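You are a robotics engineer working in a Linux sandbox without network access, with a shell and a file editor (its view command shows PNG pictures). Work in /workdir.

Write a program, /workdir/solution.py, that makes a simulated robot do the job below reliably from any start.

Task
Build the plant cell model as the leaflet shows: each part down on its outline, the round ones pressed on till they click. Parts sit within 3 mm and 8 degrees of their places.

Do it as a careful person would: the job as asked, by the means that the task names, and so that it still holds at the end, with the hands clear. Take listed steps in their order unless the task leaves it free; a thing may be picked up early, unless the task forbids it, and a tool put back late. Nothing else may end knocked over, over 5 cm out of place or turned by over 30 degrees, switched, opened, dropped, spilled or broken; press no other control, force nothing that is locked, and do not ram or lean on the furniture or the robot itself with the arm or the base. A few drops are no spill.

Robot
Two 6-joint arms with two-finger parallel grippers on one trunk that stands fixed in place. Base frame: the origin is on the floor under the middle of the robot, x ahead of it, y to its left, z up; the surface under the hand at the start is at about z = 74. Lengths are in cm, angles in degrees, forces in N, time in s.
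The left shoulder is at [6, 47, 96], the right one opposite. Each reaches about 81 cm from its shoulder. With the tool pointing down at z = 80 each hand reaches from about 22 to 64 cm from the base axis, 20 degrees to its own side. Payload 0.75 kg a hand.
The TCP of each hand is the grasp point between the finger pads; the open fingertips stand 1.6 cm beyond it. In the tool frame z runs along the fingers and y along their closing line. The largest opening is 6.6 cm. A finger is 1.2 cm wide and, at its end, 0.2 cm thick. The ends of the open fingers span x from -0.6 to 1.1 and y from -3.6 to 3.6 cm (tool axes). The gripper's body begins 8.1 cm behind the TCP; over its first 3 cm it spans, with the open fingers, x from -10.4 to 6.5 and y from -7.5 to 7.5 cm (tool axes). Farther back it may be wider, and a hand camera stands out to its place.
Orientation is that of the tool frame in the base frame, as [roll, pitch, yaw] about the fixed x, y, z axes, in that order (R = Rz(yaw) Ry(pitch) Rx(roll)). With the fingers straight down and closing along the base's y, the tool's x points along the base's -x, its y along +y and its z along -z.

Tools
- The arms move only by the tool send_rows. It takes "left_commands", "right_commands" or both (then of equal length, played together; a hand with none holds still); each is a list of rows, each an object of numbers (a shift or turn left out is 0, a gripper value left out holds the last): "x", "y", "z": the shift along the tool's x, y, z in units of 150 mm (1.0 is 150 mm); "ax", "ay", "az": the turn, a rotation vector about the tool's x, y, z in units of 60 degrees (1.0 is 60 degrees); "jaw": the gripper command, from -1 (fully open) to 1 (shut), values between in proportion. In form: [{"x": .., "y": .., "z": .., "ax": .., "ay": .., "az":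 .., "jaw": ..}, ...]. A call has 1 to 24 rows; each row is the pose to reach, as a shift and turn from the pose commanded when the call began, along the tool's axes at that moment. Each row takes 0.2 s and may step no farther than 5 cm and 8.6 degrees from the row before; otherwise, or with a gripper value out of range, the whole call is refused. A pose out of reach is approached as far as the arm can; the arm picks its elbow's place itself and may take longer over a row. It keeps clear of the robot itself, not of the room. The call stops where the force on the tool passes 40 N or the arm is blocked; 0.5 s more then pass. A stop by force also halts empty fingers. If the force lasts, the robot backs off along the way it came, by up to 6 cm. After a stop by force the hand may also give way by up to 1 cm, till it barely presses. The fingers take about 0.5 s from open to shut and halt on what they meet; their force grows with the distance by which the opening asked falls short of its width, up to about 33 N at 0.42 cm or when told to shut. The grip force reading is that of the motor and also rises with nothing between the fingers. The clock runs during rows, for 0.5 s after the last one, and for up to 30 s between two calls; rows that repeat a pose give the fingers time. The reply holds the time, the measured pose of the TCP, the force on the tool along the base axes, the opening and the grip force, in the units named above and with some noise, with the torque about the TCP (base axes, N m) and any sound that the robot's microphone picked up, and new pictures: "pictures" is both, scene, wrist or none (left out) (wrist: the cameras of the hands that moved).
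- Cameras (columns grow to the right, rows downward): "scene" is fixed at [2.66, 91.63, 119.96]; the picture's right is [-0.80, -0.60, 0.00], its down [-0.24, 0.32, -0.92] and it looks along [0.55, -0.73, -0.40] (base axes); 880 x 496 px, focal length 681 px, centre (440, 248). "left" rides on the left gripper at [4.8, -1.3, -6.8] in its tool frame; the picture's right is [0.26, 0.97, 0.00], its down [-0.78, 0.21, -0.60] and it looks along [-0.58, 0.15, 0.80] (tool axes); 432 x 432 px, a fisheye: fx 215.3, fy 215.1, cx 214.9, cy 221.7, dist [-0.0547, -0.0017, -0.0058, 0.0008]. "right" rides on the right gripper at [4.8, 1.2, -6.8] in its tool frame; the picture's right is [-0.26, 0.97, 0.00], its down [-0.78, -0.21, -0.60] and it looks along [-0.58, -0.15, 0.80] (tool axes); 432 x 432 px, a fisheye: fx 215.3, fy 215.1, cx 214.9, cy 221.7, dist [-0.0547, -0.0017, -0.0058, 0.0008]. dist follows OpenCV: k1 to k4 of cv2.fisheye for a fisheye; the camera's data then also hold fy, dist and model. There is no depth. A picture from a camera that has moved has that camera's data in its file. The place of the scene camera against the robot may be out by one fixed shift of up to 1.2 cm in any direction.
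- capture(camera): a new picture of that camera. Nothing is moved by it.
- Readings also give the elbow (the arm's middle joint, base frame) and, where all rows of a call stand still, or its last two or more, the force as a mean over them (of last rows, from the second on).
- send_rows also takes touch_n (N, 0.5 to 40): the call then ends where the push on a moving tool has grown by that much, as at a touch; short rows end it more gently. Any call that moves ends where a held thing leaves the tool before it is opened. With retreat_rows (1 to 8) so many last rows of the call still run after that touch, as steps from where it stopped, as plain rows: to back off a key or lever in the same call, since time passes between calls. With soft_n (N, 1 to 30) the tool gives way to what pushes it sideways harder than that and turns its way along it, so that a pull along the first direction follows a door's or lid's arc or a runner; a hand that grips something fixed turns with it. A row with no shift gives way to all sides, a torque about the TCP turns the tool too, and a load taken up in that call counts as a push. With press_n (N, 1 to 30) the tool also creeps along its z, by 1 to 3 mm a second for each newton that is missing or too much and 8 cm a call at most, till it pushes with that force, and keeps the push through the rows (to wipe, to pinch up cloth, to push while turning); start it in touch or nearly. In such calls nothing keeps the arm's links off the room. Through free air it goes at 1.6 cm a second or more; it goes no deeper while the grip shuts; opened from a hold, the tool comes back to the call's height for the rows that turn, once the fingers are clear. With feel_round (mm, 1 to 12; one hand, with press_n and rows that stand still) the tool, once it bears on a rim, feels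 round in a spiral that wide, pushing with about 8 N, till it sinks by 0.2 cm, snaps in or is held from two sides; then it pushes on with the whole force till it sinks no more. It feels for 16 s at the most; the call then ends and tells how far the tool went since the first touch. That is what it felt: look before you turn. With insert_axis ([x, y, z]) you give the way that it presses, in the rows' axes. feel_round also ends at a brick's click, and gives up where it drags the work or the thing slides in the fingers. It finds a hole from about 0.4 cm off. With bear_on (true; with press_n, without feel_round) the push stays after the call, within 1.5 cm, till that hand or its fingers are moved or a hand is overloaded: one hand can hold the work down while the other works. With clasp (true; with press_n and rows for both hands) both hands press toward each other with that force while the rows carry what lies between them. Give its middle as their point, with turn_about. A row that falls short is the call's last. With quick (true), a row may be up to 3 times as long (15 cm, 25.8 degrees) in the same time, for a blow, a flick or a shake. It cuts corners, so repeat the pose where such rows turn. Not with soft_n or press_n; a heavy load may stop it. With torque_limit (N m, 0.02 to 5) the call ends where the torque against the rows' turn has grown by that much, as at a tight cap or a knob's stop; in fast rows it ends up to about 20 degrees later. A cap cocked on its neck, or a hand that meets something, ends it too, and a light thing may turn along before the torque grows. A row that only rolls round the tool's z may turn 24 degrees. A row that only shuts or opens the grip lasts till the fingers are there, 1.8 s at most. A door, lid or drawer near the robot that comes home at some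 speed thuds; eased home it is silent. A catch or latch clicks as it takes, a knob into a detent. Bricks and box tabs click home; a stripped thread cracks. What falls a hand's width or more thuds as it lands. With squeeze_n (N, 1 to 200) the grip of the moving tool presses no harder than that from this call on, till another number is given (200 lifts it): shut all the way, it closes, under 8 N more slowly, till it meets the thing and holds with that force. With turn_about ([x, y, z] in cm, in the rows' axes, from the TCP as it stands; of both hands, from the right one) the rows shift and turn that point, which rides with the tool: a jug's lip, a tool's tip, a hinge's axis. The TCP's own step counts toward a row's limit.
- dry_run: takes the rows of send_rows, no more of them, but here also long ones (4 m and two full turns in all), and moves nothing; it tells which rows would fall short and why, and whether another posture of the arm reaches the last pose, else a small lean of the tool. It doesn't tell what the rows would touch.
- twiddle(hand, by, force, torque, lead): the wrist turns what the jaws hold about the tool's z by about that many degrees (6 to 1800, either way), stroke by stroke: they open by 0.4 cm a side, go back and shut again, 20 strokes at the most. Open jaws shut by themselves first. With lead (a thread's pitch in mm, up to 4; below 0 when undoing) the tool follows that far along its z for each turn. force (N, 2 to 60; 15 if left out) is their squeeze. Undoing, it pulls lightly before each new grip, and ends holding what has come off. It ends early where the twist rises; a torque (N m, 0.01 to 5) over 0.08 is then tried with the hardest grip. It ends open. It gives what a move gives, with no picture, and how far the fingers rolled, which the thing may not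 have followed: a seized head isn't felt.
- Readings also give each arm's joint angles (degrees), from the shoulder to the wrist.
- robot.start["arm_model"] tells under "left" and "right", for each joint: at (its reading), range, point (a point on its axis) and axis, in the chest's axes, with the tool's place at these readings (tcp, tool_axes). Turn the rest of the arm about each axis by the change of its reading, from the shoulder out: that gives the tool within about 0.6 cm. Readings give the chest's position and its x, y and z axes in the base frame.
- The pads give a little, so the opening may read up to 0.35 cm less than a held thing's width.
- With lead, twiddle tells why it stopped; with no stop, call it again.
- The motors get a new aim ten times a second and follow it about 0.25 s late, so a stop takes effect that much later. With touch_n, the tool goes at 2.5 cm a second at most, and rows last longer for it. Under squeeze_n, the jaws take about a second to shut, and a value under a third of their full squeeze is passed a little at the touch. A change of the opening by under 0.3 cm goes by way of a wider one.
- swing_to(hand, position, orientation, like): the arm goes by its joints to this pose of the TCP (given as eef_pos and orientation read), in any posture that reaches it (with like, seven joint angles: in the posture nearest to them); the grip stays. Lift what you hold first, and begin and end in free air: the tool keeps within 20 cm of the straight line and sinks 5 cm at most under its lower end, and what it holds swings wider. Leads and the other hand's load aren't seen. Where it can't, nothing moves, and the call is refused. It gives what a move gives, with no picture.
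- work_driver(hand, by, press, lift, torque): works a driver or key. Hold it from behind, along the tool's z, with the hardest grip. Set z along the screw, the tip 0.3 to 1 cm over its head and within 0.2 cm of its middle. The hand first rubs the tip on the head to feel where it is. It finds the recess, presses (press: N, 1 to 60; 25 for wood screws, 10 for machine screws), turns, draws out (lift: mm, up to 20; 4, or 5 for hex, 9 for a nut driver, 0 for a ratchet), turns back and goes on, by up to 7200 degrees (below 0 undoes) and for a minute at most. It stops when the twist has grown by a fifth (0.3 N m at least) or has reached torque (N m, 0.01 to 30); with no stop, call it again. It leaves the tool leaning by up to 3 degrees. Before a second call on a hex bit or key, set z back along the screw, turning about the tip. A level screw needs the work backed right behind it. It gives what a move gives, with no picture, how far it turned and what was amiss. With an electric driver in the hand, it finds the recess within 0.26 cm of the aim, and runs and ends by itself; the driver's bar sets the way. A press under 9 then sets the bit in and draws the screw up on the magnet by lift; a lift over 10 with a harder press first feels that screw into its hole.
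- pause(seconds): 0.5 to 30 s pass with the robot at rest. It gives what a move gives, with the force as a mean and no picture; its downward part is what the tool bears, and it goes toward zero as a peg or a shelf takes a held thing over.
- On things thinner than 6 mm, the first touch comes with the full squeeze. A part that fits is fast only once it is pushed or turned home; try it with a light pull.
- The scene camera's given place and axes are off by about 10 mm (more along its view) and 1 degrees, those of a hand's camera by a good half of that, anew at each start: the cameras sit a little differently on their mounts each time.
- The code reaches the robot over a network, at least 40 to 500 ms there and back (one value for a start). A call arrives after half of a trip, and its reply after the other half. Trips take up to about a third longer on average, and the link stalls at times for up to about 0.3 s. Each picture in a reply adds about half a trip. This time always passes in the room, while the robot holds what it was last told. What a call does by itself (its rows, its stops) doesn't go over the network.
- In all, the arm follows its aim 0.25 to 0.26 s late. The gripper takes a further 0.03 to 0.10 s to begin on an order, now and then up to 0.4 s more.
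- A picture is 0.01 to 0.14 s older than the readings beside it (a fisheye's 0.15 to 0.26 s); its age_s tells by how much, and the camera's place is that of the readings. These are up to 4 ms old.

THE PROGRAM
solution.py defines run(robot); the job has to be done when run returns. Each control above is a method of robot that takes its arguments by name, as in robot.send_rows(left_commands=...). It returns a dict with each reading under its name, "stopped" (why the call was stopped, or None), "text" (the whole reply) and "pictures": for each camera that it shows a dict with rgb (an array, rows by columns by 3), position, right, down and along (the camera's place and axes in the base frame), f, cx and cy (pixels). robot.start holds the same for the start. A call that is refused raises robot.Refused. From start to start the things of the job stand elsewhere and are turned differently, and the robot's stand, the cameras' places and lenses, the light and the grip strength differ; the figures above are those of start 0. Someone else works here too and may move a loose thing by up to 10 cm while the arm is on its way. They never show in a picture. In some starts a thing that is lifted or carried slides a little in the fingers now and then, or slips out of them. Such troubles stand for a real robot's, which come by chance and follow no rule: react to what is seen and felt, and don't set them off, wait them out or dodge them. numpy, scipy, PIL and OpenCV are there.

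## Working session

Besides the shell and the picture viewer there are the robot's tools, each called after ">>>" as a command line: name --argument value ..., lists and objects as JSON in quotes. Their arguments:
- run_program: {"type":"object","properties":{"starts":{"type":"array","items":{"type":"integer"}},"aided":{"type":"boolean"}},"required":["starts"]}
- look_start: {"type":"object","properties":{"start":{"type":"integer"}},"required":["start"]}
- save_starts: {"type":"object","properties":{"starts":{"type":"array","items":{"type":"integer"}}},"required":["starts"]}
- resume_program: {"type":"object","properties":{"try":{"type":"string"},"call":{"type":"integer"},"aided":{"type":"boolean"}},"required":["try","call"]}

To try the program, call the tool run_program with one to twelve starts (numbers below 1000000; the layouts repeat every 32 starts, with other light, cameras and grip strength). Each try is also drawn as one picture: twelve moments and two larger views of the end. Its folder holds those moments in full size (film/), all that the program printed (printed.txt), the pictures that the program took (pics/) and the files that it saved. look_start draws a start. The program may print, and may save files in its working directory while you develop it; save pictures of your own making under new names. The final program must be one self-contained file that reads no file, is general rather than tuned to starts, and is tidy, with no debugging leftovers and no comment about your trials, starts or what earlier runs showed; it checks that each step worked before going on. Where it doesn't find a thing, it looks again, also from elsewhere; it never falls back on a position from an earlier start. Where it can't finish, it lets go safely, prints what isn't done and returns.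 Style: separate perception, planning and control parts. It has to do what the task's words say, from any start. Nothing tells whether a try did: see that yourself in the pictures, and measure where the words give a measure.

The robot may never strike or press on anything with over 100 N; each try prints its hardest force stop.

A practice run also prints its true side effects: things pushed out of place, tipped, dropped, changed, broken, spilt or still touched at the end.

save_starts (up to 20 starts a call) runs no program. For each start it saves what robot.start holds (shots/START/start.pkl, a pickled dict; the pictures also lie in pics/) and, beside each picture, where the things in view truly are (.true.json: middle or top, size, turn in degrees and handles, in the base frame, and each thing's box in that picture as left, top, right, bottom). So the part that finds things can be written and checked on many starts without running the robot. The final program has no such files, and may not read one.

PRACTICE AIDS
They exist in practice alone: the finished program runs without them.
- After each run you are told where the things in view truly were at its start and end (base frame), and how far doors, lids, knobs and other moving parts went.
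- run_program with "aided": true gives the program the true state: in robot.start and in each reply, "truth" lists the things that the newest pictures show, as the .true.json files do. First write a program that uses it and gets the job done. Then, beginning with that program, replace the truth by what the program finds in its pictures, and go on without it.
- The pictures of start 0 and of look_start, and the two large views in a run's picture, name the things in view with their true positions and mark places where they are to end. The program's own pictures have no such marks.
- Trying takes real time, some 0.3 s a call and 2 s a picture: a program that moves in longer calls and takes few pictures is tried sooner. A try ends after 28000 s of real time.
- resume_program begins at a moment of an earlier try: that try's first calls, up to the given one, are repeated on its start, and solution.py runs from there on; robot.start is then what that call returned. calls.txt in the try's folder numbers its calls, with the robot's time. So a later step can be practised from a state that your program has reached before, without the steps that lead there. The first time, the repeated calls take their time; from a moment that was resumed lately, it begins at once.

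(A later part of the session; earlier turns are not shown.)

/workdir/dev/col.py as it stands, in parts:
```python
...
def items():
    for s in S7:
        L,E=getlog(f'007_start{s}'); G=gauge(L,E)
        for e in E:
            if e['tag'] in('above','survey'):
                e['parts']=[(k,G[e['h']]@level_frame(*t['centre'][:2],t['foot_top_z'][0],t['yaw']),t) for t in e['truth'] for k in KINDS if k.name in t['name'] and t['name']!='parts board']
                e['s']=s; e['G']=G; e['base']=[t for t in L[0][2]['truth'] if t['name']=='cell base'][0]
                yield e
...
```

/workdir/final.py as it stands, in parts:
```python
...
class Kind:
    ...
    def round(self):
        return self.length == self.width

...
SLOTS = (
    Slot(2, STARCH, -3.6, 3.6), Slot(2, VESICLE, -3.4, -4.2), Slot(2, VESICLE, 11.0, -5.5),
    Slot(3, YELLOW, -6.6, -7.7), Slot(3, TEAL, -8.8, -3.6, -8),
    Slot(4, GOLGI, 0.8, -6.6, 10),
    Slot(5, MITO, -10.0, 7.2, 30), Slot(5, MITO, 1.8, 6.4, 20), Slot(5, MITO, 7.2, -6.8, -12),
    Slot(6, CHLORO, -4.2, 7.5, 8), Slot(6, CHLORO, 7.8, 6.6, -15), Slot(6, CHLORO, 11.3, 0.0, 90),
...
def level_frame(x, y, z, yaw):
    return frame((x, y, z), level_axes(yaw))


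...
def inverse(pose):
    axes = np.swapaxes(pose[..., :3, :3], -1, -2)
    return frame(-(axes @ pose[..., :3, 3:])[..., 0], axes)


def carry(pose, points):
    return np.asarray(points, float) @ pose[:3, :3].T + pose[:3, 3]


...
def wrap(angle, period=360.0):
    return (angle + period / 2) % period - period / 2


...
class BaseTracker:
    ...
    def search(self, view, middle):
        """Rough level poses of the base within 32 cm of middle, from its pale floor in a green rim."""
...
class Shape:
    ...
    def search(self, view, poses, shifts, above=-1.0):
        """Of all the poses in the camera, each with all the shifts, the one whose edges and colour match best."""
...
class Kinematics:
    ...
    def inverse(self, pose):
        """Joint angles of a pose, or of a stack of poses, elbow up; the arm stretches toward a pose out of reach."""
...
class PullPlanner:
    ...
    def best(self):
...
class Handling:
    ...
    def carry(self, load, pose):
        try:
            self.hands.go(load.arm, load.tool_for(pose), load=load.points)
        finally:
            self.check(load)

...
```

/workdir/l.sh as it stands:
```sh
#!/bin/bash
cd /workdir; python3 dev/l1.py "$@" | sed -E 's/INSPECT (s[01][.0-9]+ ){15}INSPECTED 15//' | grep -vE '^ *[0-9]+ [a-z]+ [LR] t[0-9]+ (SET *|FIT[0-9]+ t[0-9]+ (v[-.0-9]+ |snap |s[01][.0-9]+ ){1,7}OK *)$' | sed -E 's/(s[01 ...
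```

>>> run_program --starts '[140,141,142,144,145,146,147,148,149,160,161,162]' --aided true

```text
start 140: the program ran to its end; ended at 746 s after 447 calls; force stops 0; side effects: none; picture: runs/026_start140/film.png
truly, at the start (base frame, cm): cell base middle [52.5, 3.4, 75.3], turned -92.0 degrees; blue vacuole middle [55.9, -40.7, 75.3], turned -2.0 degrees; green chloroplast middle [29.9, -32.0, 74.9], turned 31.0 degrees; green chloroplast middle [30.2, 13.1, 74.9], turned 131.0 degrees; green chloroplast middle [57.3, -25.1, 75.5], turned 78.0 degrees; orange mitochondrion middle [28.2, 25.0, 74.9], turned -167.0 degrees; orange mitochondrion middle [44.1, -40.4, 74.9], turned -156.0 degrees; orange mitochondrion middle [54.9, 40.1, 75.5], turned 50.0 degrees; pink golgi body middle [55.1, -33.9, 75.5], turned 4.0 degrees; teal reticulum middle [57.1, 30.2, 75.5], turned 119.0 degrees; yellow reticulum middle [42.1, 26.7, 75.5], turned 83.0 degrees; purple nucleus middle [67.0, 32.4, 75.4], turned -168.0 degrees; red vesicle middle [34.3, 35.6, 74.9], turned 71.0 degrees; red vesicle middle [60.0, -17.3, 75.5], turned 173.0 degrees; white starch grain middle [31.0, 4.7, 75.0], turned -31.0 degrees; black nucleolus middle [47.3, 33.5, 75.4], turned 50.0 degrees
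truly, at the end (base frame, cm): cell base middle [47.4, 3.9, 75.3], turned -92.0 degrees; blue vacuole middle [47.4, 0.7, 77.3], turned 88.0 degrees; green chloroplast middle [47.0, -7.4, 76.9], turned 178.0 degrees; green chloroplast middle [55.1, 7.8, 76.9], turned -84.0 degrees; green chloroplast middle [53.7, -4.1, 76.9], turned 72.0 degrees; orange mitochondrion middle [55.0, 13.7, 76.9], turned -62.0 degrees; orange mitochondrion middle [40.4, -3.0, 76.9], turned -104.0 degrees; orange mitochondrion middle [53.8, 1.9, 76.9], turned -72.0 degrees; pink golgi body middle [40.8, 3.3, 76.9], turned 98.0 degrees; teal reticulum middle [44.1, 12.8, 76.9], turned 80.0 degrees; yellow reticulum middle [40.0, 10.7, 76.9], turned 88.0 degrees; purple nucleus middle [49.5, 12.4, 77.5], turned 173.0 degrees; red vesicle middle [43.4, 7.5, 76.9], turned -36.0 degrees; red vesicle middle [41.6, -6.9, 76.9], turned 166.0 degrees; white starch grain middle [51.2, 7.4, 77.0], turned -18.0 degrees; black nucleolus middle [49.5, 12.4, 79.1], turned 34.0 degrees

start 141: the program ran to its end; ended at 878 s after 509 calls; force stops 0; side effects: none; picture: runs/026_start141/film.png
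truly, at the start (base frame, cm): cell base middle [49.4, 0.9, 75.3], turned -89.0 degrees; blue vacuole middle [60.1, -21.5, 75.9], turned -102.0 degrees; green chloroplast middle [29.7, -31.1, 74.9], turned -68.0 degrees; green chloroplast middle [37.7, 45.0, 74.9], turned 63.0 degrees; green chloroplast middle [49.6, -44.6, 74.9], turned -16.0 degrees; orange mitochondrion middle [27.8, 30.7, 74.9], turned 142.0 degrees; orange mitochondrion middle [39.2, -41.2, 74.9], turned 130.0 degrees; orange mitochondrion middle [58.3, 35.4, 75.5], turned 110.0 degrees; pink golgi body middle [59.3, -33.1, 75.5], turned 75.0 degrees; teal reticulum middle [58.5, 27.6, 75.5], turned 87.0 degrees; yellow reticulum middle [43.2, 45.2, 74.9], turned -21.0 degrees; purple nucleus middle [52.4, 32.9, 76.0], turned -177.0 degrees; red vesicle middle [66.3, 34.0, 74.9], turned 166.0 degrees; red vesicle middle [54.8, -31.3, 75.5], turned 80.0 degrees; white starch grain middle [49.9, -22.1, 75.6], turned -113.0 degrees; black nucleolus middle [29.6, 11.4, 74.8], turned 140.0 degrees
truly, at the end (base frame, cm): cell base middle [37.6, 1.2, 75.3], turned -89.0 degrees; blue vacuole middle [37.6, -2.1, 77.3], turned -89.0 degrees; green chloroplast middle [44.4, -6.5, 76.9], turned 76.0 degrees; green chloroplast middle [45.0, 5.5, 76.9], turned 99.0 degrees; green chloroplast middle [37.8, -10.1, 76.9], turned 1.0 degrees; orange mitochondrion middle [44.6, 11.3, 76.9], turned 121.0 degrees; orange mitochondrion middle [30.9, -6.2, 76.9], turned -101.0 degrees; orange mitochondrion middle [44.1, -0.5, 76.9], turned 111.0 degrees; pink golgi body middle [31.1, 0.3, 76.9], turned 102.0 degrees; teal reticulum middle [33.9, 9.9, 76.9], turned -97.0 degrees; yellow reticulum middle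 [29.8, 7.6, 76.9], turned -89.0 degrees; purple nucleus middle [39.3, 9.8, 77.5], turned 46.0 degrees; red vesicle middle [33.3, 4.5, 76.9], turned 122.0 degrees; red vesicle middle [32.3, -9.9, 76.9], turned 35.0 degrees; white starch grain middle [41.1, 4.8, 77.0], turned -53.0 degrees; black nucleolus middle [39.3, 9.8, 79.1], turned 102.0 degrees

start 142: the program ran to its end; ended at 874 s after 537 calls; force stops 0; side effects: none; picture: runs/026_start142/film.png
truly, at the start (base frame, cm): cell base middle [52.8, 7.4, 75.3], turned -89.0 degrees; blue vacuole middle [43.6, -18.3, 75.9], turned 90.0 degrees; green chloroplast middle [35.1, -13.6, 74.9], turned -120.0 degrees; green chloroplast middle [74.0, 34.7, 74.9], turned 64.0 degrees; green chloroplast middle [39.1, -34.3, 74.9], turned 130.0 degrees; orange mitochondrion middle [32.7, 31.6, 74.9], turned -10.0 degrees; orange mitochondrion middle [60.0, -40.2, 74.9], turned 102.0 degrees; orange mitochondrion middle [48.9, 43.2, 75.5], turned 103.0 degrees; pink golgi body middle [50.4, -19.8, 75.5], turned -89.0 degrees; teal reticulum middle [52.8, 31.6, 75.5], turned -103.0 degrees; yellow reticulum middle [23.5, 32.1, 74.9], turned -22.0 degrees; purple nucleus middle [35.0, 14.5, 75.4], turned 128.0 degrees; red vesicle middle [60.9, 34.6, 75.5], turned 157.0 degrees; red vesicle middle [29.1, -18.2, 74.9], turned -116.0 degrees; white starch grain middle [48.7, -35.9, 75.0], turned -38.0 degrees; black nucleolus middle [61.5, 25.6, 74.8], turned -140.0 degrees
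truly, at the end (base frame, cm): cell base middle [37.6, 7.4, 75.3], turned -89.0 degrees; blue vacuole middle [37.7, 4.3, 77.3], turned 91.0 degrees; green chloroplast middle [37.7, -3.8, 76.9], turned -179.0 degrees; green chloroplast middle [45.0, 11.7, 76.9], turned -81.0 degrees; green chloroplast middle [44.2, -0.3, 76.9], turned -104.0 degrees; orange mitochondrion middle [44.7, 17.5, 76.9], turned -59.0 degrees; orange mitochondrion middle [30.8, 0.2, 76.9], turned -101.0 degrees; orange mitochondrion middle [44.0, 5.7, 76.9], turned 111.0 degrees; pink golgi body middle [31.0, 6.5, 76.9], turned -79.0 degrees; teal reticulum middle [33.9, 16.2, 76.9], turned 83.0 degrees; yellow reticulum middle [29.8, 13.9, 76.9], turned -89.0 degrees; purple nucleus middle [39.3, 16.0, 77.5], turned -1.0 degrees; red vesicle middle [33.3, 10.8, 76.9], turned 56.0 degrees; red vesicle middle [32.2, -3.6, 76.9], turned -117.0 degrees; white starch grain middle [41.1, 11.1, 77.0], turned 96.0 degrees; black nucleolus middle [39.3, 16.0, 79.1], turned -55.0 degrees

start 144: the program ran to its end; ended at 937 s after 472 calls; force stops 0; side effects: none; picture: runs/026_start144/film.png
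truly, at the start (base frame, cm): cell base middle [44.9, -4.8, 75.3], turned -174.0 degrees; blue vacuole middle [57.0, -41.5, 75.9], turned -5.0 degrees; green chloroplast middle [23.1, -39.3, 74.9], turned 97.0 degrees; green chloroplast middle [70.3, 19.8, 74.9], turned -46.0 degrees; green chloroplast middle [42.8, -22.1, 74.9], turned -76.0 degrees; orange mitochondrion middle [47.5, 14.6, 75.5], turned 49.0 degrees; orange mitochondrion middle [43.9, -32.4, 75.5], turned 173.0 degrees; orange mitochondrion middle [41.7, 28.7, 75.5], turned 123.0 degrees; pink golgi body middle [26.5, -28.1, 74.9], turned -146.0 degrees; teal reticulum middle [70.5, 30.0, 74.9], turned 41.0 degrees; yellow reticulum middle [32.6, 28.0, 74.9], turned -40.0 degrees; purple nucleus middle [55.7, 21.0, 76.0], turned 148.0 degrees; red vesicle middle [41.1, 16.1, 75.5], turned 39.0 degrees; red vesicle middle [63.7, -23.9, 74.9], turned -45.0 degrees; white starch grain middle [35.6, -46.7, 75.0], turned -37.0 degrees; black nucleolus middle [48.2, 24.7, 75.4], turned 158.0 degrees
truly, at the end (base frame, cm): cell base middle [40.1, -5.1, 75.3], turned -175.0 degrees; blue vacuole middle [37.0, -5.3, 77.3], turned 5.0 degrees; green chloroplast middle [33.0, -12.3, 76.9], turned 170.0 degrees; green chloroplast middle [28.9, -6.1, 76.9], turned -86.0 degrees; green chloroplast middle [45.0, -12.2, 76.9], turned -167.0 degrees; orange mitochondrion middle [50.7, -11.4, 76.9], turned 35.0 degrees; orange mitochondrion middle [38.9, -11.6, 76.9], turned -155.0 degrees; orange mitochondrion middle [32.4, 1.0, 76.9], turned 173.0 degrees; pink golgi body middle [38.8, 1.4, 76.9], turned 15.0 degrees; teal reticulum middle [48.6, -0.8, 76.9], turned -2.0 degrees; yellow reticulum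 middle [46.0, 3.1, 76.9], turned -175.0 degrees; purple nucleus middle [48.8, -6.2, 77.5], turned -159.0 degrees; red vesicle middle [28.7, -0.6, 76.9], turned 33.0 degrees; red vesicle middle [43.2, -0.6, 76.9], turned -31.0 degrees; white starch grain middle [44.0, -8.4, 77.0], turned 120.0 degrees; black nucleolus middle [48.8, -6.2, 79.1], turned -136.0 degrees

start 145: the program ran to its end; ended at 767 s after 476 calls; force stops 0; side effects: none; picture: runs/026_start145/film.png
truly, at the start (base frame, cm): cell base middle [52.7, -15.5, 75.3], turned -88.0 degrees; blue vacuole middle [36.3, -51.7, 75.3], turned -94.0 degrees; green chloroplast middle [53.7, -61.9, 74.9], turned 177.0 degrees; green chloroplast middle [27.8, -2.0, 74.9], turned 50.0 degrees; green chloroplast middle [55.0, -53.9, 75.5], turned 23.0 degrees; orange mitochondrion middle [68.8, 14.5, 74.9], turned 65.0 degrees; orange mitochondrion middle [35.1, -34.8, 74.9], turned 73.0 degrees; orange mitochondrion middle [34.9, 7.6, 74.9], turned 70.0 degrees; pink golgi body middle [63.1, -61.9, 74.9], turned -24.0 degrees; teal reticulum middle [52.1, 5.1, 75.5], turned 7.0 degrees; yellow reticulum middle [27.9, 10.6, 74.9], turned -169.0 degrees; purple nucleus middle [49.4, 12.5, 76.0], turned 43.0 degrees; red vesicle middle [34.7, 12.2, 74.9], turned 140.0 degrees; red vesicle middle [43.4, -62.4, 74.9], turned -54.0 degrees; white starch grain middle [43.5, -34.6, 75.0], turned 80.0 degrees; black nucleolus middle [43.6, 20.5, 75.4], turned 5.0 degrees
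truly, at the end (base frame, cm): cell base middle [37.2, -15.8, 75.3], turned -88.0 degrees; blue vacuole middle [37.3, -18.9, 77.3], turned 92.0 degrees; green chloroplast middle [44.0, -23.3, 76.9], turned -103.0 degrees; green chloroplast middle [37.6, -27.0, 76.9], turned 2.0 degrees; green chloroplast middle [44.6, -11.3, 76.9], turned 100.0 degrees; orange mitochondrion middle [44.1, -5.5, 76.9], turned 122.0 degrees; orange mitochondrion middle [30.6, -23.2, 76.9], turned 80.0 degrees; orange mitochondrion middle [43.6, -17.4, 76.9], turned -68.0 degrees; pink golgi body middle [30.6, -16.7, 76.9], turned 102.0 degrees; teal reticulum middle [33.3, -7.1, 76.9], turned -96.0 degrees; yellow reticulum middle [29.3, -9.4, 76.9], turned -89.0 degrees; purple nucleus middle [38.7, -7.1, 77.5], turned 18.0 degrees; red vesicle middle [32.9, -12.5, 76.9], turned 36.0 degrees; red vesicle middle [32.0, -26.9, 76.9], turned -137.0 degrees; white starch grain middle [40.7, -12.1, 77.0], turned -37.0 degrees; black nucleolus middle [38.7, -7.1, 79.1], turned -116.0 degrees

start 146: the program ran to its end; ended at 789 s after 500 calls; force stops 0; side effects: none; picture: runs/026_start146/film.png
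truly, at the start (base frame, cm): cell base middle [51.0, -2.0, 75.3], turned -90.0 degrees; blue vacuole middle [57.0, -36.5, 75.9], turned -5.0 degrees; green chloroplast middle [60.7, -19.6, 74.9], turned 179.0 degrees; green chloroplast middle [70.0, 28.6, 74.9], turned 27.0 degrees; green chloroplast middle [30.5, -21.5, 74.9], turned 60.0 degrees; orange mitochondrion middle [46.9, 34.0, 75.5], turned -134.0 degrees; orange mitochondrion middle [48.8, -31.3, 75.5], turned 57.0 degrees; orange mitochondrion middle [64.8, 15.1, 74.9], turned 0.0 degrees; pink golgi body middle [34.0, -2.3, 74.9], turned -86.0 degrees; teal reticulum middle [32.6, 28.3, 74.9], turned 92.0 degrees; yellow reticulum middle [45.9, 28.3, 75.5], turned 39.0 degrees; purple nucleus middle [43.8, 45.2, 75.4], turned 156.0 degrees; red vesicle middle [58.2, 28.4, 75.5], turned 98.0 degrees; red vesicle middle [34.6, -45.2, 74.9], turned -35.0 degrees; white starch grain middle [58.6, -26.9, 75.6], turned -68.0 degrees; black nucleolus middle [48.6, 20.2, 75.4], turned 69.0 degrees
truly, at the end (base frame, cm): cell base middle [38.8, -2.5, 75.3], turned -91.0 degrees; blue vacuole middle [38.9, -5.7, 77.3], turned 89.0 degrees; green chloroplast middle [38.7, -13.8, 76.9], turned -1.0 degrees; green chloroplast middle [46.4, 1.5, 76.9], turned -84.0 degrees; green chloroplast middle [45.3, -10.4, 76.9], turned 74.0 degrees; orange mitochondrion middle [46.2, 7.3, 76.9], turned 119.0 degrees; orange mitochondrion middle [31.9, -9.6, 76.9], turned 77.0 degrees; orange mitochondrion middle [45.2, -4.4, 76.9], turned -71.0 degrees; pink golgi body middle [32.3, -3.2, 76.9], turned -81.0 degrees; teal reticulum middle [35.4, 6.3, 76.9], turned 81.0 degrees; yellow reticulum middle [31.3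, 4.2, 76.9], turned -91.0 degrees; purple nucleus middle [40.8, 6.0, 77.5], turned 152.0 degrees; red vesicle middle [34.7, 0.9, 76.9], turned 145.0 degrees; red vesicle middle [33.1, -13.4, 76.9], turned -5.0 degrees; white starch grain middle [42.5, 1.0, 77.0], turned -42.0 degrees; black nucleolus middle [40.8, 6.0, 79.1], turned 54.0 degrees

start 147: the program ran to its end; ended at 875 s after 535 calls; force stops 0; side effects: none; picture: runs/026_start147/film.png
truly, at the start (base frame, cm): cell base middle [52.1, -6.6, 75.3], turned -87.0 degrees; blue vacuole middle [59.9, -39.6, 75.9], turned -46.0 degrees; green chloroplast middle [63.4, -51.1, 74.9], turned -159.0 degrees; green chloroplast middle [71.1, 22.3, 74.9], turned 47.0 degrees; green chloroplast middle [29.0, -38.4, 74.9], turned -62.0 degrees; orange mitochondrion middle [33.0, 17.8, 74.9], turned -147.0 degrees; orange mitochondrion middle [33.8, -31.0, 74.9], turned -24.0 degrees; orange mitochondrion middle [47.5, 35.4, 74.9], turned 0.0 degrees; pink golgi body middle [44.1, -40.9, 75.5], turned -161.0 degrees; teal reticulum middle [73.6, 34.4, 74.9], turned 120.0 degrees; yellow reticulum middle [47.6, 21.7, 75.5], turned 93.0 degrees; purple nucleus middle [60.1, 14.9, 76.0], turned 158.0 degrees; red vesicle middle [41.1, 13.9, 75.5], turned 41.0 degrees; red vesicle middle [55.4, -28.9, 75.5], turned 115.0 degrees; white starch grain middle [36.1, -6.7, 75.0], turned -70.0 degrees; black nucleolus middle [31.6, -9.2, 74.8], turned 12.0 degrees
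truly, at the end (base frame, cm): cell base middle [39.6, -6.9, 75.3], turned -88.0 degrees; blue vacuole middle [39.8, -10.1, 77.3], turned -88.0 degrees; green chloroplast middle [46.5, -14.5, 76.9], turned -103.0 degrees; green chloroplast middle [47.0, -2.5, 76.9], turned -80.0 degrees; green chloroplast middle [40.0, -18.1, 76.9], turned 2.0 degrees; orange mitochondrion middle [46.1, -8.5, 76.9], turned -67.0 degrees; orange mitochondrion middle [33.0, -14.2, 76.9], turned 80.0 degrees; pink golgi body middle [33.0, -7.8, 76.9], turned -78.0 degrees; teal reticulum middle [35.8, 1.8, 76.9], turned -96.0 degrees; yellow reticulum middle [31.8, -0.5, 76.9], turned 92.0 degrees; purple nucleus middle [41.2, 1.8, 77.5], turned 130.0 degrees; red vesicle middle [35.3, -3.6, 76.9], turned 44.0 degrees; red vesicle middle [34.4, -18.0, 76.9], turned 146.0 degrees; white starch grain middle [43.1, -3.2, 77.0], turned -32.0 degrees; black nucleolus middle [41.2, 1.8, 79.1], turned -91.0 degrees; parts board middle [52.0, -36.5, 74.5], turned -90.0 degrees

start 148: the program ran to its end; ended at 799 s after 464 calls; force stops 0; side effects: none; picture: runs/026_start148/film.png
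truly, at the start (base frame, cm): cell base middle [52.7, 4.2, 75.3], turned -96.0 degrees; blue vacuole middle [56.1, -27.9, 75.9], turned 158.0 degrees; green chloroplast middle [34.7, -27.3, 74.9], turned 178.0 degrees; green chloroplast middle [32.1, -3.5, 74.9], turned 136.0 degrees; green chloroplast middle [55.2, -18.4, 75.5], turned -124.0 degrees; orange mitochondrion middle [33.5, 18.0, 74.9], turned -31.0 degrees; orange mitochondrion middle [42.9, -26.3, 75.5], turned -80.0 degrees; orange mitochondrion middle [61.5, 34.8, 75.5], turned -91.0 degrees; pink golgi body middle [48.7, -18.0, 75.5], turned 13.0 degrees; teal reticulum middle [23.0, 28.8, 74.9], turned -160.0 degrees; yellow reticulum middle [75.2, 31.0, 74.9], turned -30.0 degrees; purple nucleus middle [59.6, 26.5, 76.0], turned -45.0 degrees; red vesicle middle [28.8, 37.5, 74.9], turned 31.0 degrees; red vesicle middle [63.3, -39.9, 74.9], turned 63.0 degrees; white starch grain middle [31.1, -18.1, 75.0], turned 38.0 degrees; black nucleolus middle [54.3, 33.5, 75.4], turned 58.0 degrees
truly, at the end (base frame, cm): cell base middle [37.6, 4.7, 75.3], turned -96.0 degrees; blue vacuole middle [37.5, 1.5, 77.3], turned -95.0 degrees; green chloroplast middle [36.5, -6.6, 76.9], turned 174.0 degrees; green chloroplast middle [43.4, -3.7, 76.9], turned 69.0 degrees; green chloroplast middle [45.5, 8.1, 76.9], turned -87.0 degrees; orange mitochondrion middle [45.8, 13.9, 76.9], turned -65.0 degrees; orange mitochondrion middle [30.2, -1.8, 76.9], turned -107.0 degrees; orange mitochondrion middle [43.8, 2.2, 76.9], turned -75.0 degrees; pink golgi body middle [31.0, 4.6, 76.9], turned 95.0 degrees; teal reticulum middle [34.9, 13.7, 76.9], turned 76.0 degrees; yellow reticulum middle [30.6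, 12.0, 76.9], turned 84.0 degrees; purple nucleus middle [40.3, 13.1, 77.5], turned -68.0 degrees; red vesicle middle [33.8, 8.5, 76.9], turned -8.0 degrees; red vesicle middle [31.1, -5.7, 76.9], turned 88.0 degrees; white starch grain middle [41.6, 7.9, 77.0], turned -41.0 degrees; black nucleolus middle [40.3, 13.1, 79.1], turned 7.0 degrees

start 149: the program ran to its end; ended at 828 s after 500 calls; force stops 0; side effects: none; picture: runs/026_start149/film.png
truly, at the start (base frame, cm): cell base middle [52.0, -6.1, 75.3], turned -91.0 degrees; blue vacuole middle [52.5, -40.5, 75.9], turned -108.0 degrees; green chloroplast middle [31.4, -26.8, 74.9], turned 45.0 degrees; green chloroplast middle [36.5, 6.1, 74.9], turned 49.0 degrees; green chloroplast middle [56.1, -27.7, 75.5], turned -180.0 degrees; orange mitochondrion middle [41.6, 29.4, 75.5], turned 39.0 degrees; orange mitochondrion middle [49.6, -31.8, 75.5], turned 94.0 degrees; orange mitochondrion middle [30.4, 25.7, 74.9], turned 100.0 degrees; pink golgi body middle [35.2, -39.2, 74.9], turned -82.0 degrees; teal reticulum middle [37.5, 38.9, 74.9], turned 165.0 degrees; yellow reticulum middle [60.1, 18.3, 75.5], turned 169.0 degrees; purple nucleus middle [33.4, 13.2, 75.4], turned -7.0 degrees; red vesicle middle [51.8, 16.2, 75.5], turned 78.0 degrees; red vesicle middle [30.8, -6.3, 74.9], turned 167.0 degrees; white starch grain middle [35.7, -16.2, 75.0], turned -57.0 degrees; black nucleolus middle [35.4, 1.1, 74.8], turned 163.0 degrees
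truly, at the end (base frame, cm): cell base middle [37.5, -6.6, 75.3], turned -92.0 degrees; blue vacuole middle [37.5, -9.8, 77.3], turned -91.0 degrees; green chloroplast middle [37.2, -17.8, 76.9], turned -2.0 degrees; green chloroplast middle [45.1, -2.6, 76.9], turned 96.0 degrees; green chloroplast middle [43.9, -14.6, 76.9], turned -106.0 degrees; orange mitochondrion middle [30.5, -13.6, 76.9], turned 76.0 degrees; orange mitochondrion middle [43.8, -8.6, 76.9], turned 108.0 degrees; orange mitochondrion middle [45.0, 3.2, 76.9], turned 118.0 degrees; pink golgi body middle [30.9, -7.2, 76.9], turned -82.0 degrees; teal reticulum middle [34.2, 2.3, 76.9], turned 80.0 degrees; yellow reticulum middle [30.0, 0.2, 76.9], turned 88.0 degrees; purple nucleus middle [39.6, 2.0, 77.5], turned 97.0 degrees; red vesicle middle [33.4, -3.1, 76.9], turned 55.0 degrees; red vesicle middle [31.7, -17.4, 76.9], turned 8.0 degrees; white starch grain middle [41.2, -3.1, 77.0], turned 107.0 degrees; black nucleolus middle [39.6, 2.0, 79.1], turned 6.0 degrees

start 160: the program ran to its end; ended at 1087 s after 545 calls; force stops 0; side effects: none; picture: runs/026_start160/film.png
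truly, at the start (base frame, cm): cell base middle [56.8, 11.7, 75.3], turned -95.0 degrees; blue vacuole middle [51.5, -14.9, 75.9], turned 162.0 degrees; green chloroplast middle [37.8, -1.7, 74.9], turned -10.0 degrees; green chloroplast middle [37.9, 47.6, 74.9], turned 82.0 degrees; green chloroplast middle [32.6, -20.1, 74.9], turned -150.0 degrees; orange mitochondrion middle [34.9, 35.1, 74.9], turned -164.0 degrees; orange mitochondrion middle [44.7, -31.6, 74.9], turned 8.0 degrees; orange mitochondrion middle [76.1, 50.3, 74.9], turned -48.0 degrees; pink golgi body middle [41.7, -8.6, 74.9], turned 176.0 degrees; teal reticulum middle [56.0, 35.6, 75.5], turned -133.0 degrees; yellow reticulum middle [50.7, 49.9, 75.5], turned -93.0 degrees; purple nucleus middle [66.6, 35.6, 76.0], turned 31.0 degrees; red vesicle middle [58.5, 44.8, 75.5], turned -76.0 degrees; red vesicle middle [63.9, -9.3, 75.5], turned 47.0 degrees; white starch grain middle [39.6, -27.3, 75.0], turned -90.0 degrees; black nucleolus middle [76.8, 43.2, 74.8], turned -83.0 degrees
truly, at the end (base frame, cm): cell base middle [35.8, 12.1, 75.3], turned -94.0 degrees; blue vacuole middle [35.7, 8.9, 77.3], turned -94.0 degrees; green chloroplast middle [41.8, 3.8, 76.9], turned -109.0 degrees; green chloroplast middle [43.6, 15.7, 76.9], turned -86.0 degrees; green chloroplast middle [35.0, 0.8, 76.9], turned -4.0 degrees; orange mitochondrion middle [43.7, 21.5, 76.9], turned 115.0 degrees; orange mitochondrion middle [28.5, 5.4, 76.9], turned 74.0 degrees; orange mitochondrion middle [42.1, 9.8, 76.9], turned 105.0 degrees; pink golgi body middle [29.3, 11.8, 76.9], turned -84.0 degrees; teal reticulum middle [32.9, 21.1, 76.9], turned 78.0 degrees; yellow reticulum middle [28.7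, 19.2, 76.9], turned -94.0 degrees; purple nucleus middle [38.2, 20.5, 77.5], turned -92.0 degrees; red vesicle middle [29.5, 1.5, 76.9], turned 130.0 degrees; red vesicle middle [31.9, 15.8, 76.9], turned 90.0 degrees; white starch grain middle [39.7, 15.4, 77.0], turned -64.0 degrees; black nucleolus middle [38.2, 20.5, 79.1], turned -1.0 degrees

start 161: the program ran to its end; ended at 775 s after 441 calls; force stops 0; side effects: none; picture: runs/026_start161/film.png
truly, at the start (base frame, cm): cell base middle [51.0, 3.0, 75.3], turned -90.0 degrees; blue vacuole middle [60.9, -30.6, 75.9], turned 81.0 degrees; green chloroplast middle [34.5, -29.2, 74.9], turned -179.0 degrees; green chloroplast middle [56.6, 23.6, 75.5], turned 9.0 degrees; green chloroplast middle [36.0, -18.5, 74.9], turned 33.0 degrees; orange mitochondrion middle [31.2, -4.8, 74.9], turned 148.0 degrees; orange mitochondrion middle [41.1, -40.5, 74.9], turned 1.0 degrees; orange mitochondrion middle [49.9, 44.5, 74.9], turned 155.0 degrees; pink golgi body middle [47.6, -21.2, 75.5], turned 19.0 degrees; teal reticulum middle [27.2, 31.5, 74.9], turned -89.0 degrees; yellow reticulum middle [66.6, 47.8, 74.9], turned 64.0 degrees; purple nucleus middle [72.4, 32.4, 75.4], turned 89.0 degrees; red vesicle middle [36.9, 18.0, 74.9], turned -103.0 degrees; red vesicle middle [54.1, -33.0, 75.5], turned -137.0 degrees; white starch grain middle [64.3, -14.1, 75.0], turned -156.0 degrees; black nucleolus middle [56.9, 34.4, 75.4], turned 162.0 degrees
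truly, at the end (base frame, cm): cell base middle [36.7, 3.4, 75.3], turned -89.0 degrees; blue vacuole middle [36.8, 0.3, 77.3], turned 91.0 degrees; green chloroplast middle [36.8, -7.8, 76.9], turned -179.0 degrees; green chloroplast middle [44.2, 7.7, 76.9], turned -82.0 degrees; green chloroplast middle [43.4, -4.3, 76.9], turned 75.0 degrees; orange mitochondrion middle [30.0, -3.8, 76.9], turned 79.0 degrees; orange mitochondrion middle [43.1, 1.7, 76.9], turned -69.0 degrees; orange mitochondrion middle [43.8, 13.5, 76.9], turned -60.0 degrees; pink golgi body middle [30.1, 2.6, 76.9], turned 101.0 degrees; teal reticulum middle [33.0, 12.2, 76.9], turned -98.0 degrees; yellow reticulum middle [28.9, 9.9, 76.9], turned 90.0 degrees; purple nucleus middle [38.4, 12.0, 77.5], turned 148.0 degrees; red vesicle middle [32.5, 6.8, 76.9], turned -53.0 degrees; red vesicle middle [31.3, -7.6, 76.9], turned -137.0 degrees; white starch grain middle [40.3, 7.1, 77.0], turned -141.0 degrees; black nucleolus middle [38.4, 12.0, 79.1], turned 89.0 degrees

start 162: the program ran to its end; ended at 968 s after 532 calls; force stops 0; side effects: none; picture: runs/026_start162/film.png
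truly, at the start (base frame, cm): cell base middle [47.6, 2.6, 75.3], turned -176.0 degrees; blue vacuole middle [55.4, -31.5, 75.9], turned -9.0 degrees; green chloroplast middle [38.9, -40.1, 74.9], turned -137.0 degrees; green chloroplast middle [35.2, 21.7, 74.9], turned 142.0 degrees; green chloroplast middle [35.1, -13.9, 74.9], turned 156.0 degrees; orange mitochondrion middle [56.6, 43.9, 74.9], turned 6.0 degrees; orange mitochondrion middle [47.8, -42.7, 74.9], turned -64.0 degrees; orange mitochondrion middle [68.4, 37.4, 74.9], turned -102.0 degrees; pink golgi body middle [47.6, -13.2, 74.9], turned 17.0 degrees; teal reticulum middle [52.4, 36.4, 75.5], turned 57.0 degrees; yellow reticulum middle [37.1, 40.0, 74.9], turned -130.0 degrees; purple nucleus middle [55.3, 26.4, 76.0], turned -105.0 degrees; red vesicle middle [54.4, 18.5, 74.9], turned 18.0 degrees; red vesicle middle [33.9, -20.0, 74.9], turned -175.0 degrees; white starch grain middle [37.0, -34.4, 75.0], turned 109.0 degrees; black nucleolus middle [43.7, 35.0, 75.4], turned -88.0 degrees
truly, at the end (base frame, cm): cell base middle [39.1, 1.9, 75.3], turned -177.0 degrees; blue vacuole middle [35.9, 1.9, 77.3], turned 3.0 degrees; green chloroplast middle [31.7, -5.1, 76.9], turned -12.0 degrees; green chloroplast middle [27.8, 1.2, 76.9], turned 93.0 degrees; green chloroplast middle [43.7, -5.3, 76.9], turned 11.0 degrees; orange mitochondrion middle [31.5, 8.3, 76.9], turned -8.0 degrees; orange mitochondrion middle [37.7, -4.6, 76.9], turned -157.0 degrees; orange mitochondrion middle [49.5, -4.7, 76.9], turned -146.0 degrees; pink golgi body middle [37.9, 8.5, 76.9], turned 13.0 degrees; teal reticulum middle [47.7, 6.0, 76.9], turned 176.0 degrees; yellow reticulum middle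 [45.2, 10.0, 76.9], turned -177.0 degrees; purple nucleus middle [47.8, 0.6, 77.5], turned -131.0 degrees; red vesicle middle [42.2, 6.3, 76.9], turned 13.0 degrees; red vesicle middle [27.8, 6.7, 76.9], turned -173.0 degrees; white starch grain middle [42.9, -1.5, 77.0], turned -172.0 degrees; black nucleolus middle [47.8, 0.6, 79.1], turned -25.0 degrees
```

```bash
cd /workdir && ./l.sh $(ls runs | grep ^026) | head -150; grep -n "OK [678] " runs/026_start147/log.txt; tail -25 runs/026_start147/log.txt | cut -c1-200
```

```text
== 026_start140 NB NB NB NB pull 6.1 left pulled 
  97 vesicl R t20 SB(108):the grip on the vesicle didn't hold 
 394 vacuol R t20 SB(404):the grip on the vacuole didn't hold 
 447  746 END placed 15 real 1009 cpu 39 pics 140
== 026_start141 NB NB NB NB pull 12.8 left 
  44 nucleo L t0 SET pulled 
 509  878 END placed 15 real 1147 cpu 40 pics 154
== 026_start142 NB NB NB NB pull 16.3 left 
  44 nucleu L t0 SET pulled 
 119 vesicl L t0 FIT1 t0 v.35 v.04 F v.35 v.04 snap F OK 
 467 nucleo L t10 SB(476):the grip on the nucleolus didn't hold 
 537  874 END placed 15 real 1174 cpu 43 pics 162
== 026_start144 NB NB NB NB NB pull 5.7 right pulled 
  78 vesicl R t20 FIT1 t20 [inhand 90 -.10,.05,-.16,.32,5.03,.07] v.20 snap v-.11 OK 
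 415 LOOK 
 443 vacuol R t0 FIT14 t0 v.26 v.02 s0.97 OK INSPECT .. INSPECTED 15 
 472  937 END placed 15 real 1180 cpu 42 pics 148
== 026_start145 NB NB NB NB NB NB 
  50 LOOK pull 16.2 right 
  58 chloro R t0 SET pulled 
 398 nucleu L t20 SB(401):the nucleus wasn't seen where it was 
 476  767 END placed 15 real 1044 cpu 45 pics 156
== 026_start146 NB NB NB NB pull 13.3 right 
  56 chloro R t20 SB(59):the chloroplast has moved pull 13.3 right 
  59 chloro R t30 SET pulled 
 265 mitoch L t10 FIT6 t10 v.52 v.42 v.53 v.50 v.39 v.26 v-.06 s0.91 OK 
 500  789 END placed 15 real 1069 cpu 43 pics 159
== 026_start147 NB NB NB NB pull 15.6 right 
  56 nucleo R t0 SB(59):the nucleolus wasn't seen where it was pull 13.6 right pulled 
 113 vesicl R t0 SB(123):the grip on the vesicle didn't hold 
 278 mitoch R t20 FIT7 t20 v.50 v.51 v.57 v.80 v.70 F s0.96 OK 
 451 nucleu L t20 SB(460):the grip on the nucleus didn't hold 
 535  875 END placed 15 real 1180 cpu 44 pics 168
== 026_start148 NB NB NB NB pull 16.0 left 
  56 chloro R t0 SET pulled 
 334 chloro R t10 SB(337):the chloroplast wasn't seen where it was 
 464  799 END placed 15 real 1085 cpu 42 pics 145
== 026_start149 NB NB NB NB pull 15.5 right 
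  55 vesicl R t0 SB(63):the grip on the vesicle didn't hold pull 15.5 right 
 100 nucleo L t0 SET pulled 
 170 vesicl R t0 SB(173):the vesicle wasn't seen where it was 
 426 nucleu L t0 SB(429):the nucleus wasn't seen where it was 
 429 LOOK 
 500  828 END placed 15 real 1138 cpu 41 pics 156
== 026_start160 NB NB NB pull 21.5 left 
  59 chloro L t10 SET pulled 
 114 vesicl R t35 FIT1 t35 v.62 v.54 v.54 v.56 v.46 v.33 v.23 snap F OK 
 181 yellow L t0 FIT3 t0 v.54 v.55 v.53 v.52 v.52 v.51 v.37 v.32 v-.07 s0.95 OK 
 218 teal L t10 FIT4 t10 v.51 v.50 v.55 v.52 v.41 v.32 v-.03 s0.94 OK 
 372 chloro L t0 FIT9 t0 v.52 v.43 v.48 v.45 v.37 v.39 v-.06 s0.91 OK 
 545 1087 END placed 15 real 1307 cpu 45 pics 164
== 026_start161 NB NB NB NB pull 15.3 left 
  44 vesicl L t0 SB(47):the vesicle wasn't seen where it was pull 15.3 left 
  47 mitoch R t0 SET pulled 
 441  775 END placed 15 real 1065 cpu 41 pics 142
== 026_start162 NB NB NB NB pull 9.5 right pulled 
 104 vesicl R t10 FIT2 t10 v.26 snap v.03 pop NOTOK 
 125 vesicl R t10 snap FIT2 t10 pop v.70 v.25 snap v.06 OK 
 247 mitoch L t30 FIT6 t30 v.50 v.52 v.51 v.51 v.49 v.47 v.46 v.33 v-.07 s0.77 OK 
 470 vacuol R t10 FIT14 t10 v.39 v.09 v.04 v.63 v.46 v.23 v-.03 s0.99 OK  
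 532  968 END placed 15 real 1270 cpu 43 pics 161
179: 267  451   OK 6 TRUE [46.5, 3.3] z76.0 y-58 l0 slot[0.05 0.05] 0
234: 336  557   OK 7 TRUE [46.1, -8.5] z76.0 y-67 l0 slot[0.03 0.04] 1
256: 365  600   OK 8 TRUE [33.0, -14.3] z76.0 y80 l0 slot[-0.03 -0.05] 0
 518  844     hover [ 0.04  0.03 -0.  ]
 519  847     lower 1 [-0.04  0.16  0.2 ] [-0.8, 0.3, -0.9]
 520  848     lower 0 [ 0.    0.   -0.03] [-2.5, -3.0, 0.6]
 521  848     inhand [-0.    0.01  0.01  0.01 -0.32 -0.15] 0.94
 521  848     sight [-0.02  0.02  0.03  0.89  0.37 -0.11] 237 0.81
 524  851     seat 0.94
 524  851   OK 14 TRUE [39.8, -10.1] z76.0 y-88 l0 slot[0.01 0.09] 0
 524  851 INSPECT
 526  855     seat 0.79
 526  855     seat 0.92
 526  855     seat 0.98
 526  855     seat 0.86
 526  855     seat 0.96
 526  855     seat 0.95
 526  855     seat 0.96
 528  858     seat 0.94
 528  858     seat 0.96
 528  858     seat 0.91
 530  863     seat 1.0
 530  863     seat 0.95
 532  867     seat 0.93
 534  871     seat 0.69
 534  871     seat 1.0
 534  871 INSPECTED 15
 535  875 END placed 15 real 1180 cpu 44 pics 168
```

View /workdir/runs/026_start147/film.png

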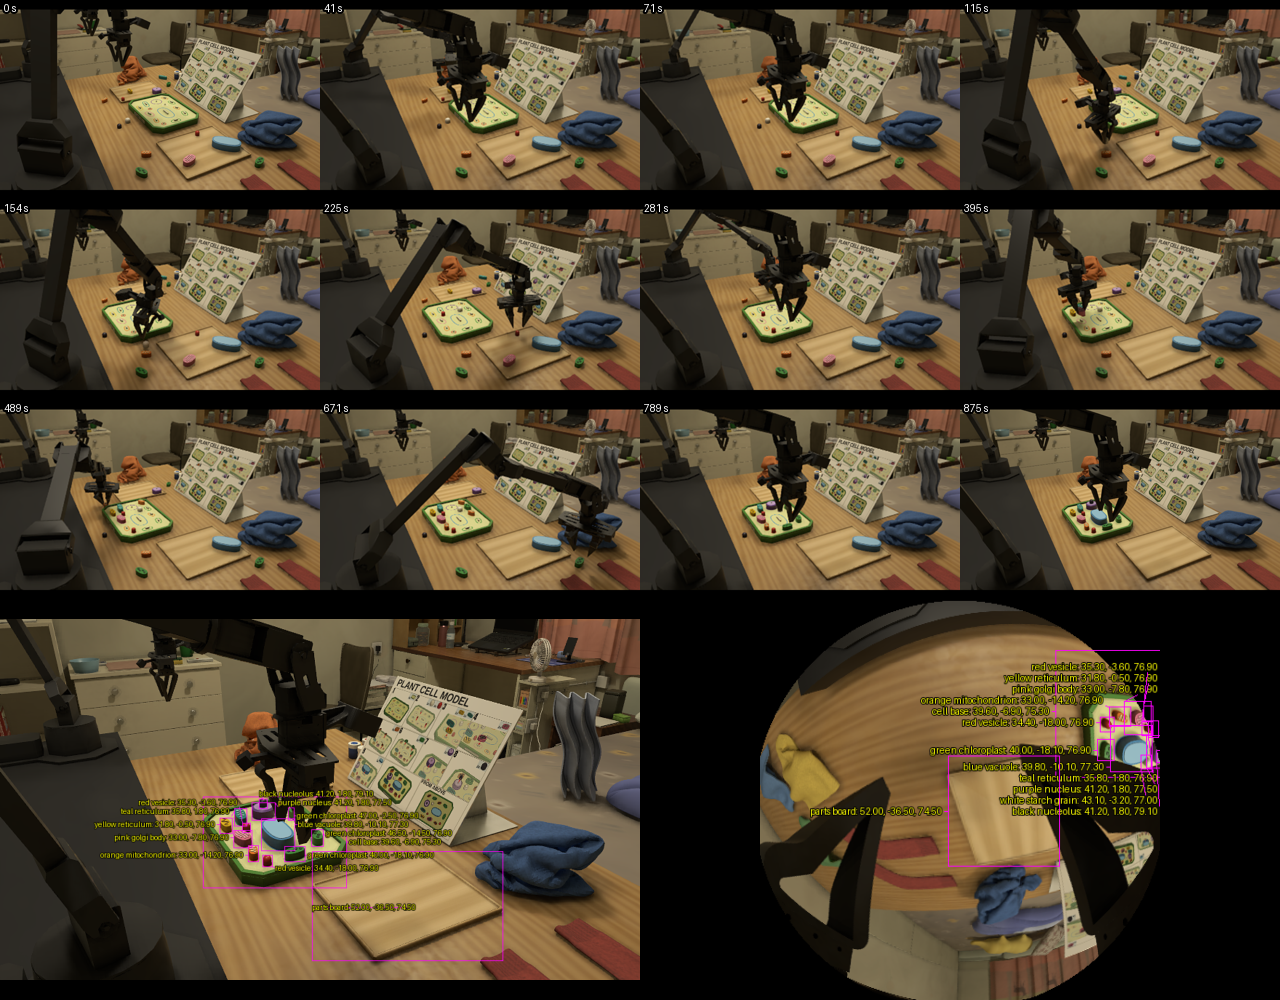

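```bash
cd /workdir && cat dev/chk.py; cat > dev/endtruth.py <<'E'
# last truth seen for each slot in aided rec.pkl files
import sys,pickle,glob,numpy as np
exec(open('/workdir/final.py').read())
for d in sorted(glob.glob('/workdir/runs/%s_*'%sys.argv[1])):
    r=pickle.load(open(d+'/rec.pkl','rb')); best={}
    for v in r['views'][-9:]:
        T=v['truth'] or []; B=[b for b in T if 'base' in b['name']]
        if not B: continue
        inv=inverse(level_frame(*B[0]['centre'][:2],76,B[0]['yaw']))
        for i,s in enumerate(SLOTS):
            for t in T:
                if s.kind.name in t['name']:
                    c=carry(inv,t['centre']); e=np.hypot(c[0]-s.x,c[1]-s.y)
                    if e<2: best[i]=(e*10,0 if s.kind.round else abs(wrap(t['yaw']-B[0]['yaw']-s.yaw,180)),t['foot_top_z'][0]-76-s.z,t['tilt'])
    a=np.array(list(best.values())); print(d[-12:],len(best),'worst mm/deg/z/tilt',abs(a).max(0).round(2))
E
python3 dev/endtruth.py 026
```

```text
# stdin: one line per start: "N: bx by byaw | x y z yaw ..." in the order of the run report
import sys,numpy as np
S={'vac':[(3.2,0,0)],'chl':[(-4.2,7.5,8),(7.8,6.6,-15),(11.3,0,90)],'mit':[(-10,7.2,30),(1.8,6.4,20),(7.2,-6.8,-12)],'gol':[(.8,-6.6,10)],'tea':[(-8.8,-3.6,-8)],'yel':[(-6.6,-7.7,0)],'nuc':[(-8.6,1.8,None)],'ves':[(-3.4,-4.2,None),(11,-5.5,None)],'sta':[(-3.6,3.6,None)],'nol':[(-8.6,1.8,None)]}
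Z=dict(vac=77.3,nuc=77.5,nol=79.1,sta=77.0)
O='vac chl chl chl mit mit mit gol tea yel nuc ves ves sta nol'.split()
for line in sys.stdin:
    if ':' not in line: continue
    n,r=line.split(':'); v=np.array(r.replace('|',' ').replace(',',' ').split(),float); b,P=v[:3],v[3:].reshape(-1,4); assert len(P)==15,(n,len(P))
    a=np.radians(b[2]); Q=(P[:,:2]-b[:2])@np.array([[np.cos(a),-np.sin(a)],[np.sin(a),np.cos(a)]]); d=[];t=[];z=[];used=set()
    for k,q,p in zip(O,Q,P):
        s=min(S[k],key=lambda s:np.hypot(*(q-s[:2]))); used.add((k,s)); d.append(np.hypot(*(q-s[:2])))
        t.append(0 if s[2] is None else abs((p[3]-b[2]-s[2]+90)%180-90)); z.append(abs(p[2]-Z.get(k,76.9)))
    ok=max(d)<=.3 and max(t)<=8 and max(z)<.05 and len(used)==15
    print(n,'OK ' if ok else 'BAD',f'worst {10*max(d):.1f} mm ({O[np.argmax(d)]}), {max(t):.0f} deg, dz {10*max(z):.0f} mm')
026_start140 15 worst mm/deg/z/tilt [1.12 1.   0.   0.  ]
026_start141 15 worst mm/deg/z/tilt [1.15 1.   0.   0.  ]
026_start142 15 worst mm/deg/z/tilt [1.73 0.   0.   0.  ]
026_start144 15 worst mm/deg/z/tilt [1.18 1.   0.   0.  ]
026_start145 15 worst mm/deg/z/tilt [1.34 1.   0.   0.  ]
026_start146 15 worst mm/deg/z/tilt [1.56 1.   0.   0.  ]
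026_start147 15 worst mm/deg/z/tilt [1.45 1.   0.   0.  ]
026_start148 15 worst mm/deg/z/tilt [2.35 1.   0.   0.  ]
026_start149 15 worst mm/deg/z/tilt [1.33 1.   0.   0.  ]
026_start160 15 worst mm/deg/z/tilt [1.45 1.   0.   0.  ]
026_start161 15 worst mm/deg/z/tilt [1.38 1.   0.   0.  ]
026_start162 15 worst mm/deg/z/tilt [1.68 1.   0.   0.  ]
```

```bash
cd /workdir && grep -n -A22 "FIT 14" runs/026_start148/log.txt | cut -c1-160; python3 - <<'E'
import re,glob,collections,numpy as np
by=collections.defaultdict(list)
for f in sorted(glob.glob('/workdir/runs/01[78]_*/log.txt')+glob.glob('/workdir/runs/02[1256]_*/log.txt')):
    for l in open(f):
        m=re.search(r'  OK (\d+) TRUE.*slot\[\s*([-\d.]+)\s+([-\d.]+)\s*\]',l)
        if m: by[int(m.group(1))].append((float(m.group(2)),float(m.group(3))))
for k,v in sorted(by.items()):
    a=np.array(v); d=np.hypot(*a.T); print(k,len(a),'mean',a.mean(0).round(2),'sd',a.std(0).round(2),'max',abs(a).max(0),np.sort(d)[-3:].round(2))
E
```

```text
306: 425  734 FIT 14 h84 t10
307- 428  742     inhand [-0.   -0.    0.   -0.    0.04 -0.02] 0.79
308- 428  742     sight [ 0.1  -0.07  3.12 -0.17 -0.22 -0.24] 235 0.85
309- 432  748     settle [-0.07 -0.1  -0.17]
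310- 433  748     inhand [-0.    0.01 -0.01  0.   -0.01 -0.01] 0.87
311- 433  748     sight [-0.06  0.11  1.13 -0.13 -0.5  -0.28] 251 0.83
312- 437  754     settle [ 0.02 -0.11 -0.2 ]
313- 438  754     inhand [-0.    0.   -0.    0.01  0.03 -0.02] 0.85
314- 438  754     sight [-0.07  0.12  0.95 -0.11 -0.55  0.17] 246 0.82
315- 439  756     settle [-0.01 -0.02 -0.04]
316- 440  756     inhand [ 0.   -0.    0.   -0.01 -0.02 -0.  ] 0.87
317- 440  756     sight [-0.13  0.08  0.99 -0.25 -0.43 -0.23] 249 0.82
318- 440  756     hover [ 0.01  0.   -0.06]
319- 441  758     lower 1 [-0.17  0.05  0.65] [3.2, 4.8, 0.1]
320- 443  760     inhand [ 0.   -0.    0.   -0.02 -0.03 -0.01] 0.89
321- 443  760     sight [-0.2   0.01  1.16 -0.43 -0.28 -0.26] 254 0.82
322- 447  766     settle [0.03 0.04 0.35]
323- 448  766     inhand [-0.   -0.    0.   -0.02 -0.01 -0.  ] 0.87
324- 448  766     sight [-0.23  0.11  1.48 -0.24 -0.19 -0.21] 262 0.85
325- 448  766     hover [-0.02 -0.    0.18]
326- 449  769     lower 1 [ 0.06 -0.09  0.2 ] [-0.7, -1.3, -3.8]
327- 450  770     lower 0 [0.   0.1  0.03] [-3.0, -6.2, -0.5]
328- 451  770     inhand [-0.01  0.    0.   -0.    0.23 -0.04] 0.90
0 53 mean [-0.07  0.05] sd [0.13 0.13] max [0.33 0.37] [0.35 0.38 0.39]
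1 53 mean [0.07 0.09] sd [0.19 0.11] max [0.35 0.3 ] [0.36 0.36 0.37]
2 58 mean [-0.14  0.1 ] sd [0.12 0.16] max [0.31 0.37] [0.42 0.42 0.43]
3 53 mean [0.02 0.01] sd [0.05 0.05] max [0.17 0.13] [0.15 0.16 0.17]
4 53 mean [0.03 0.01] sd [0.05 0.05] max [0.13 0.15] [0.13 0.15 0.16]
5 53 mean [-0.01  0.02] sd [0.05 0.06] max [0.13 0.15] [0.14 0.15 0.16]
6 53 mean [0.01 0.01] sd [0.06 0.07] max [0.13 0.17] [0.15 0.21 0.21]
7 53 mean [0.   0.01] sd [0.06 0.05] max [0.14 0.1 ] [0.14 0.15 0.17]
8 53 mean [-0.    0.01] sd [0.05 0.06] max [0.14 0.15] [0.16 0.16 0.17]
9 52 mean [0.01 0.01] sd [0.06 0.04] max [0.16 0.1 ] [0.15 0.16 0.16]
10 52 mean [-0.01 -0.01] sd [0.06 0.06] max [0.12 0.18] [0.14 0.18 0.18]
11 52 mean [-0.01  0.01] sd [0.04 0.08] max [0.1 0.2] [0.14 0.19 0.2 ]
12 52 mean [0.1  0.13] sd [0.13 0.11] max [0.26 0.31] [0.34 0.34 0.36]
13 53 mean [0.07 0.14] sd [0.14 0.12] max [0.26 0.39] [0.36 0.39 0.41]
14 52 mean [-0.01  0.04] sd [0.05 0.11] max [0.11 0.28] [0.24 0.24 0.28]
```

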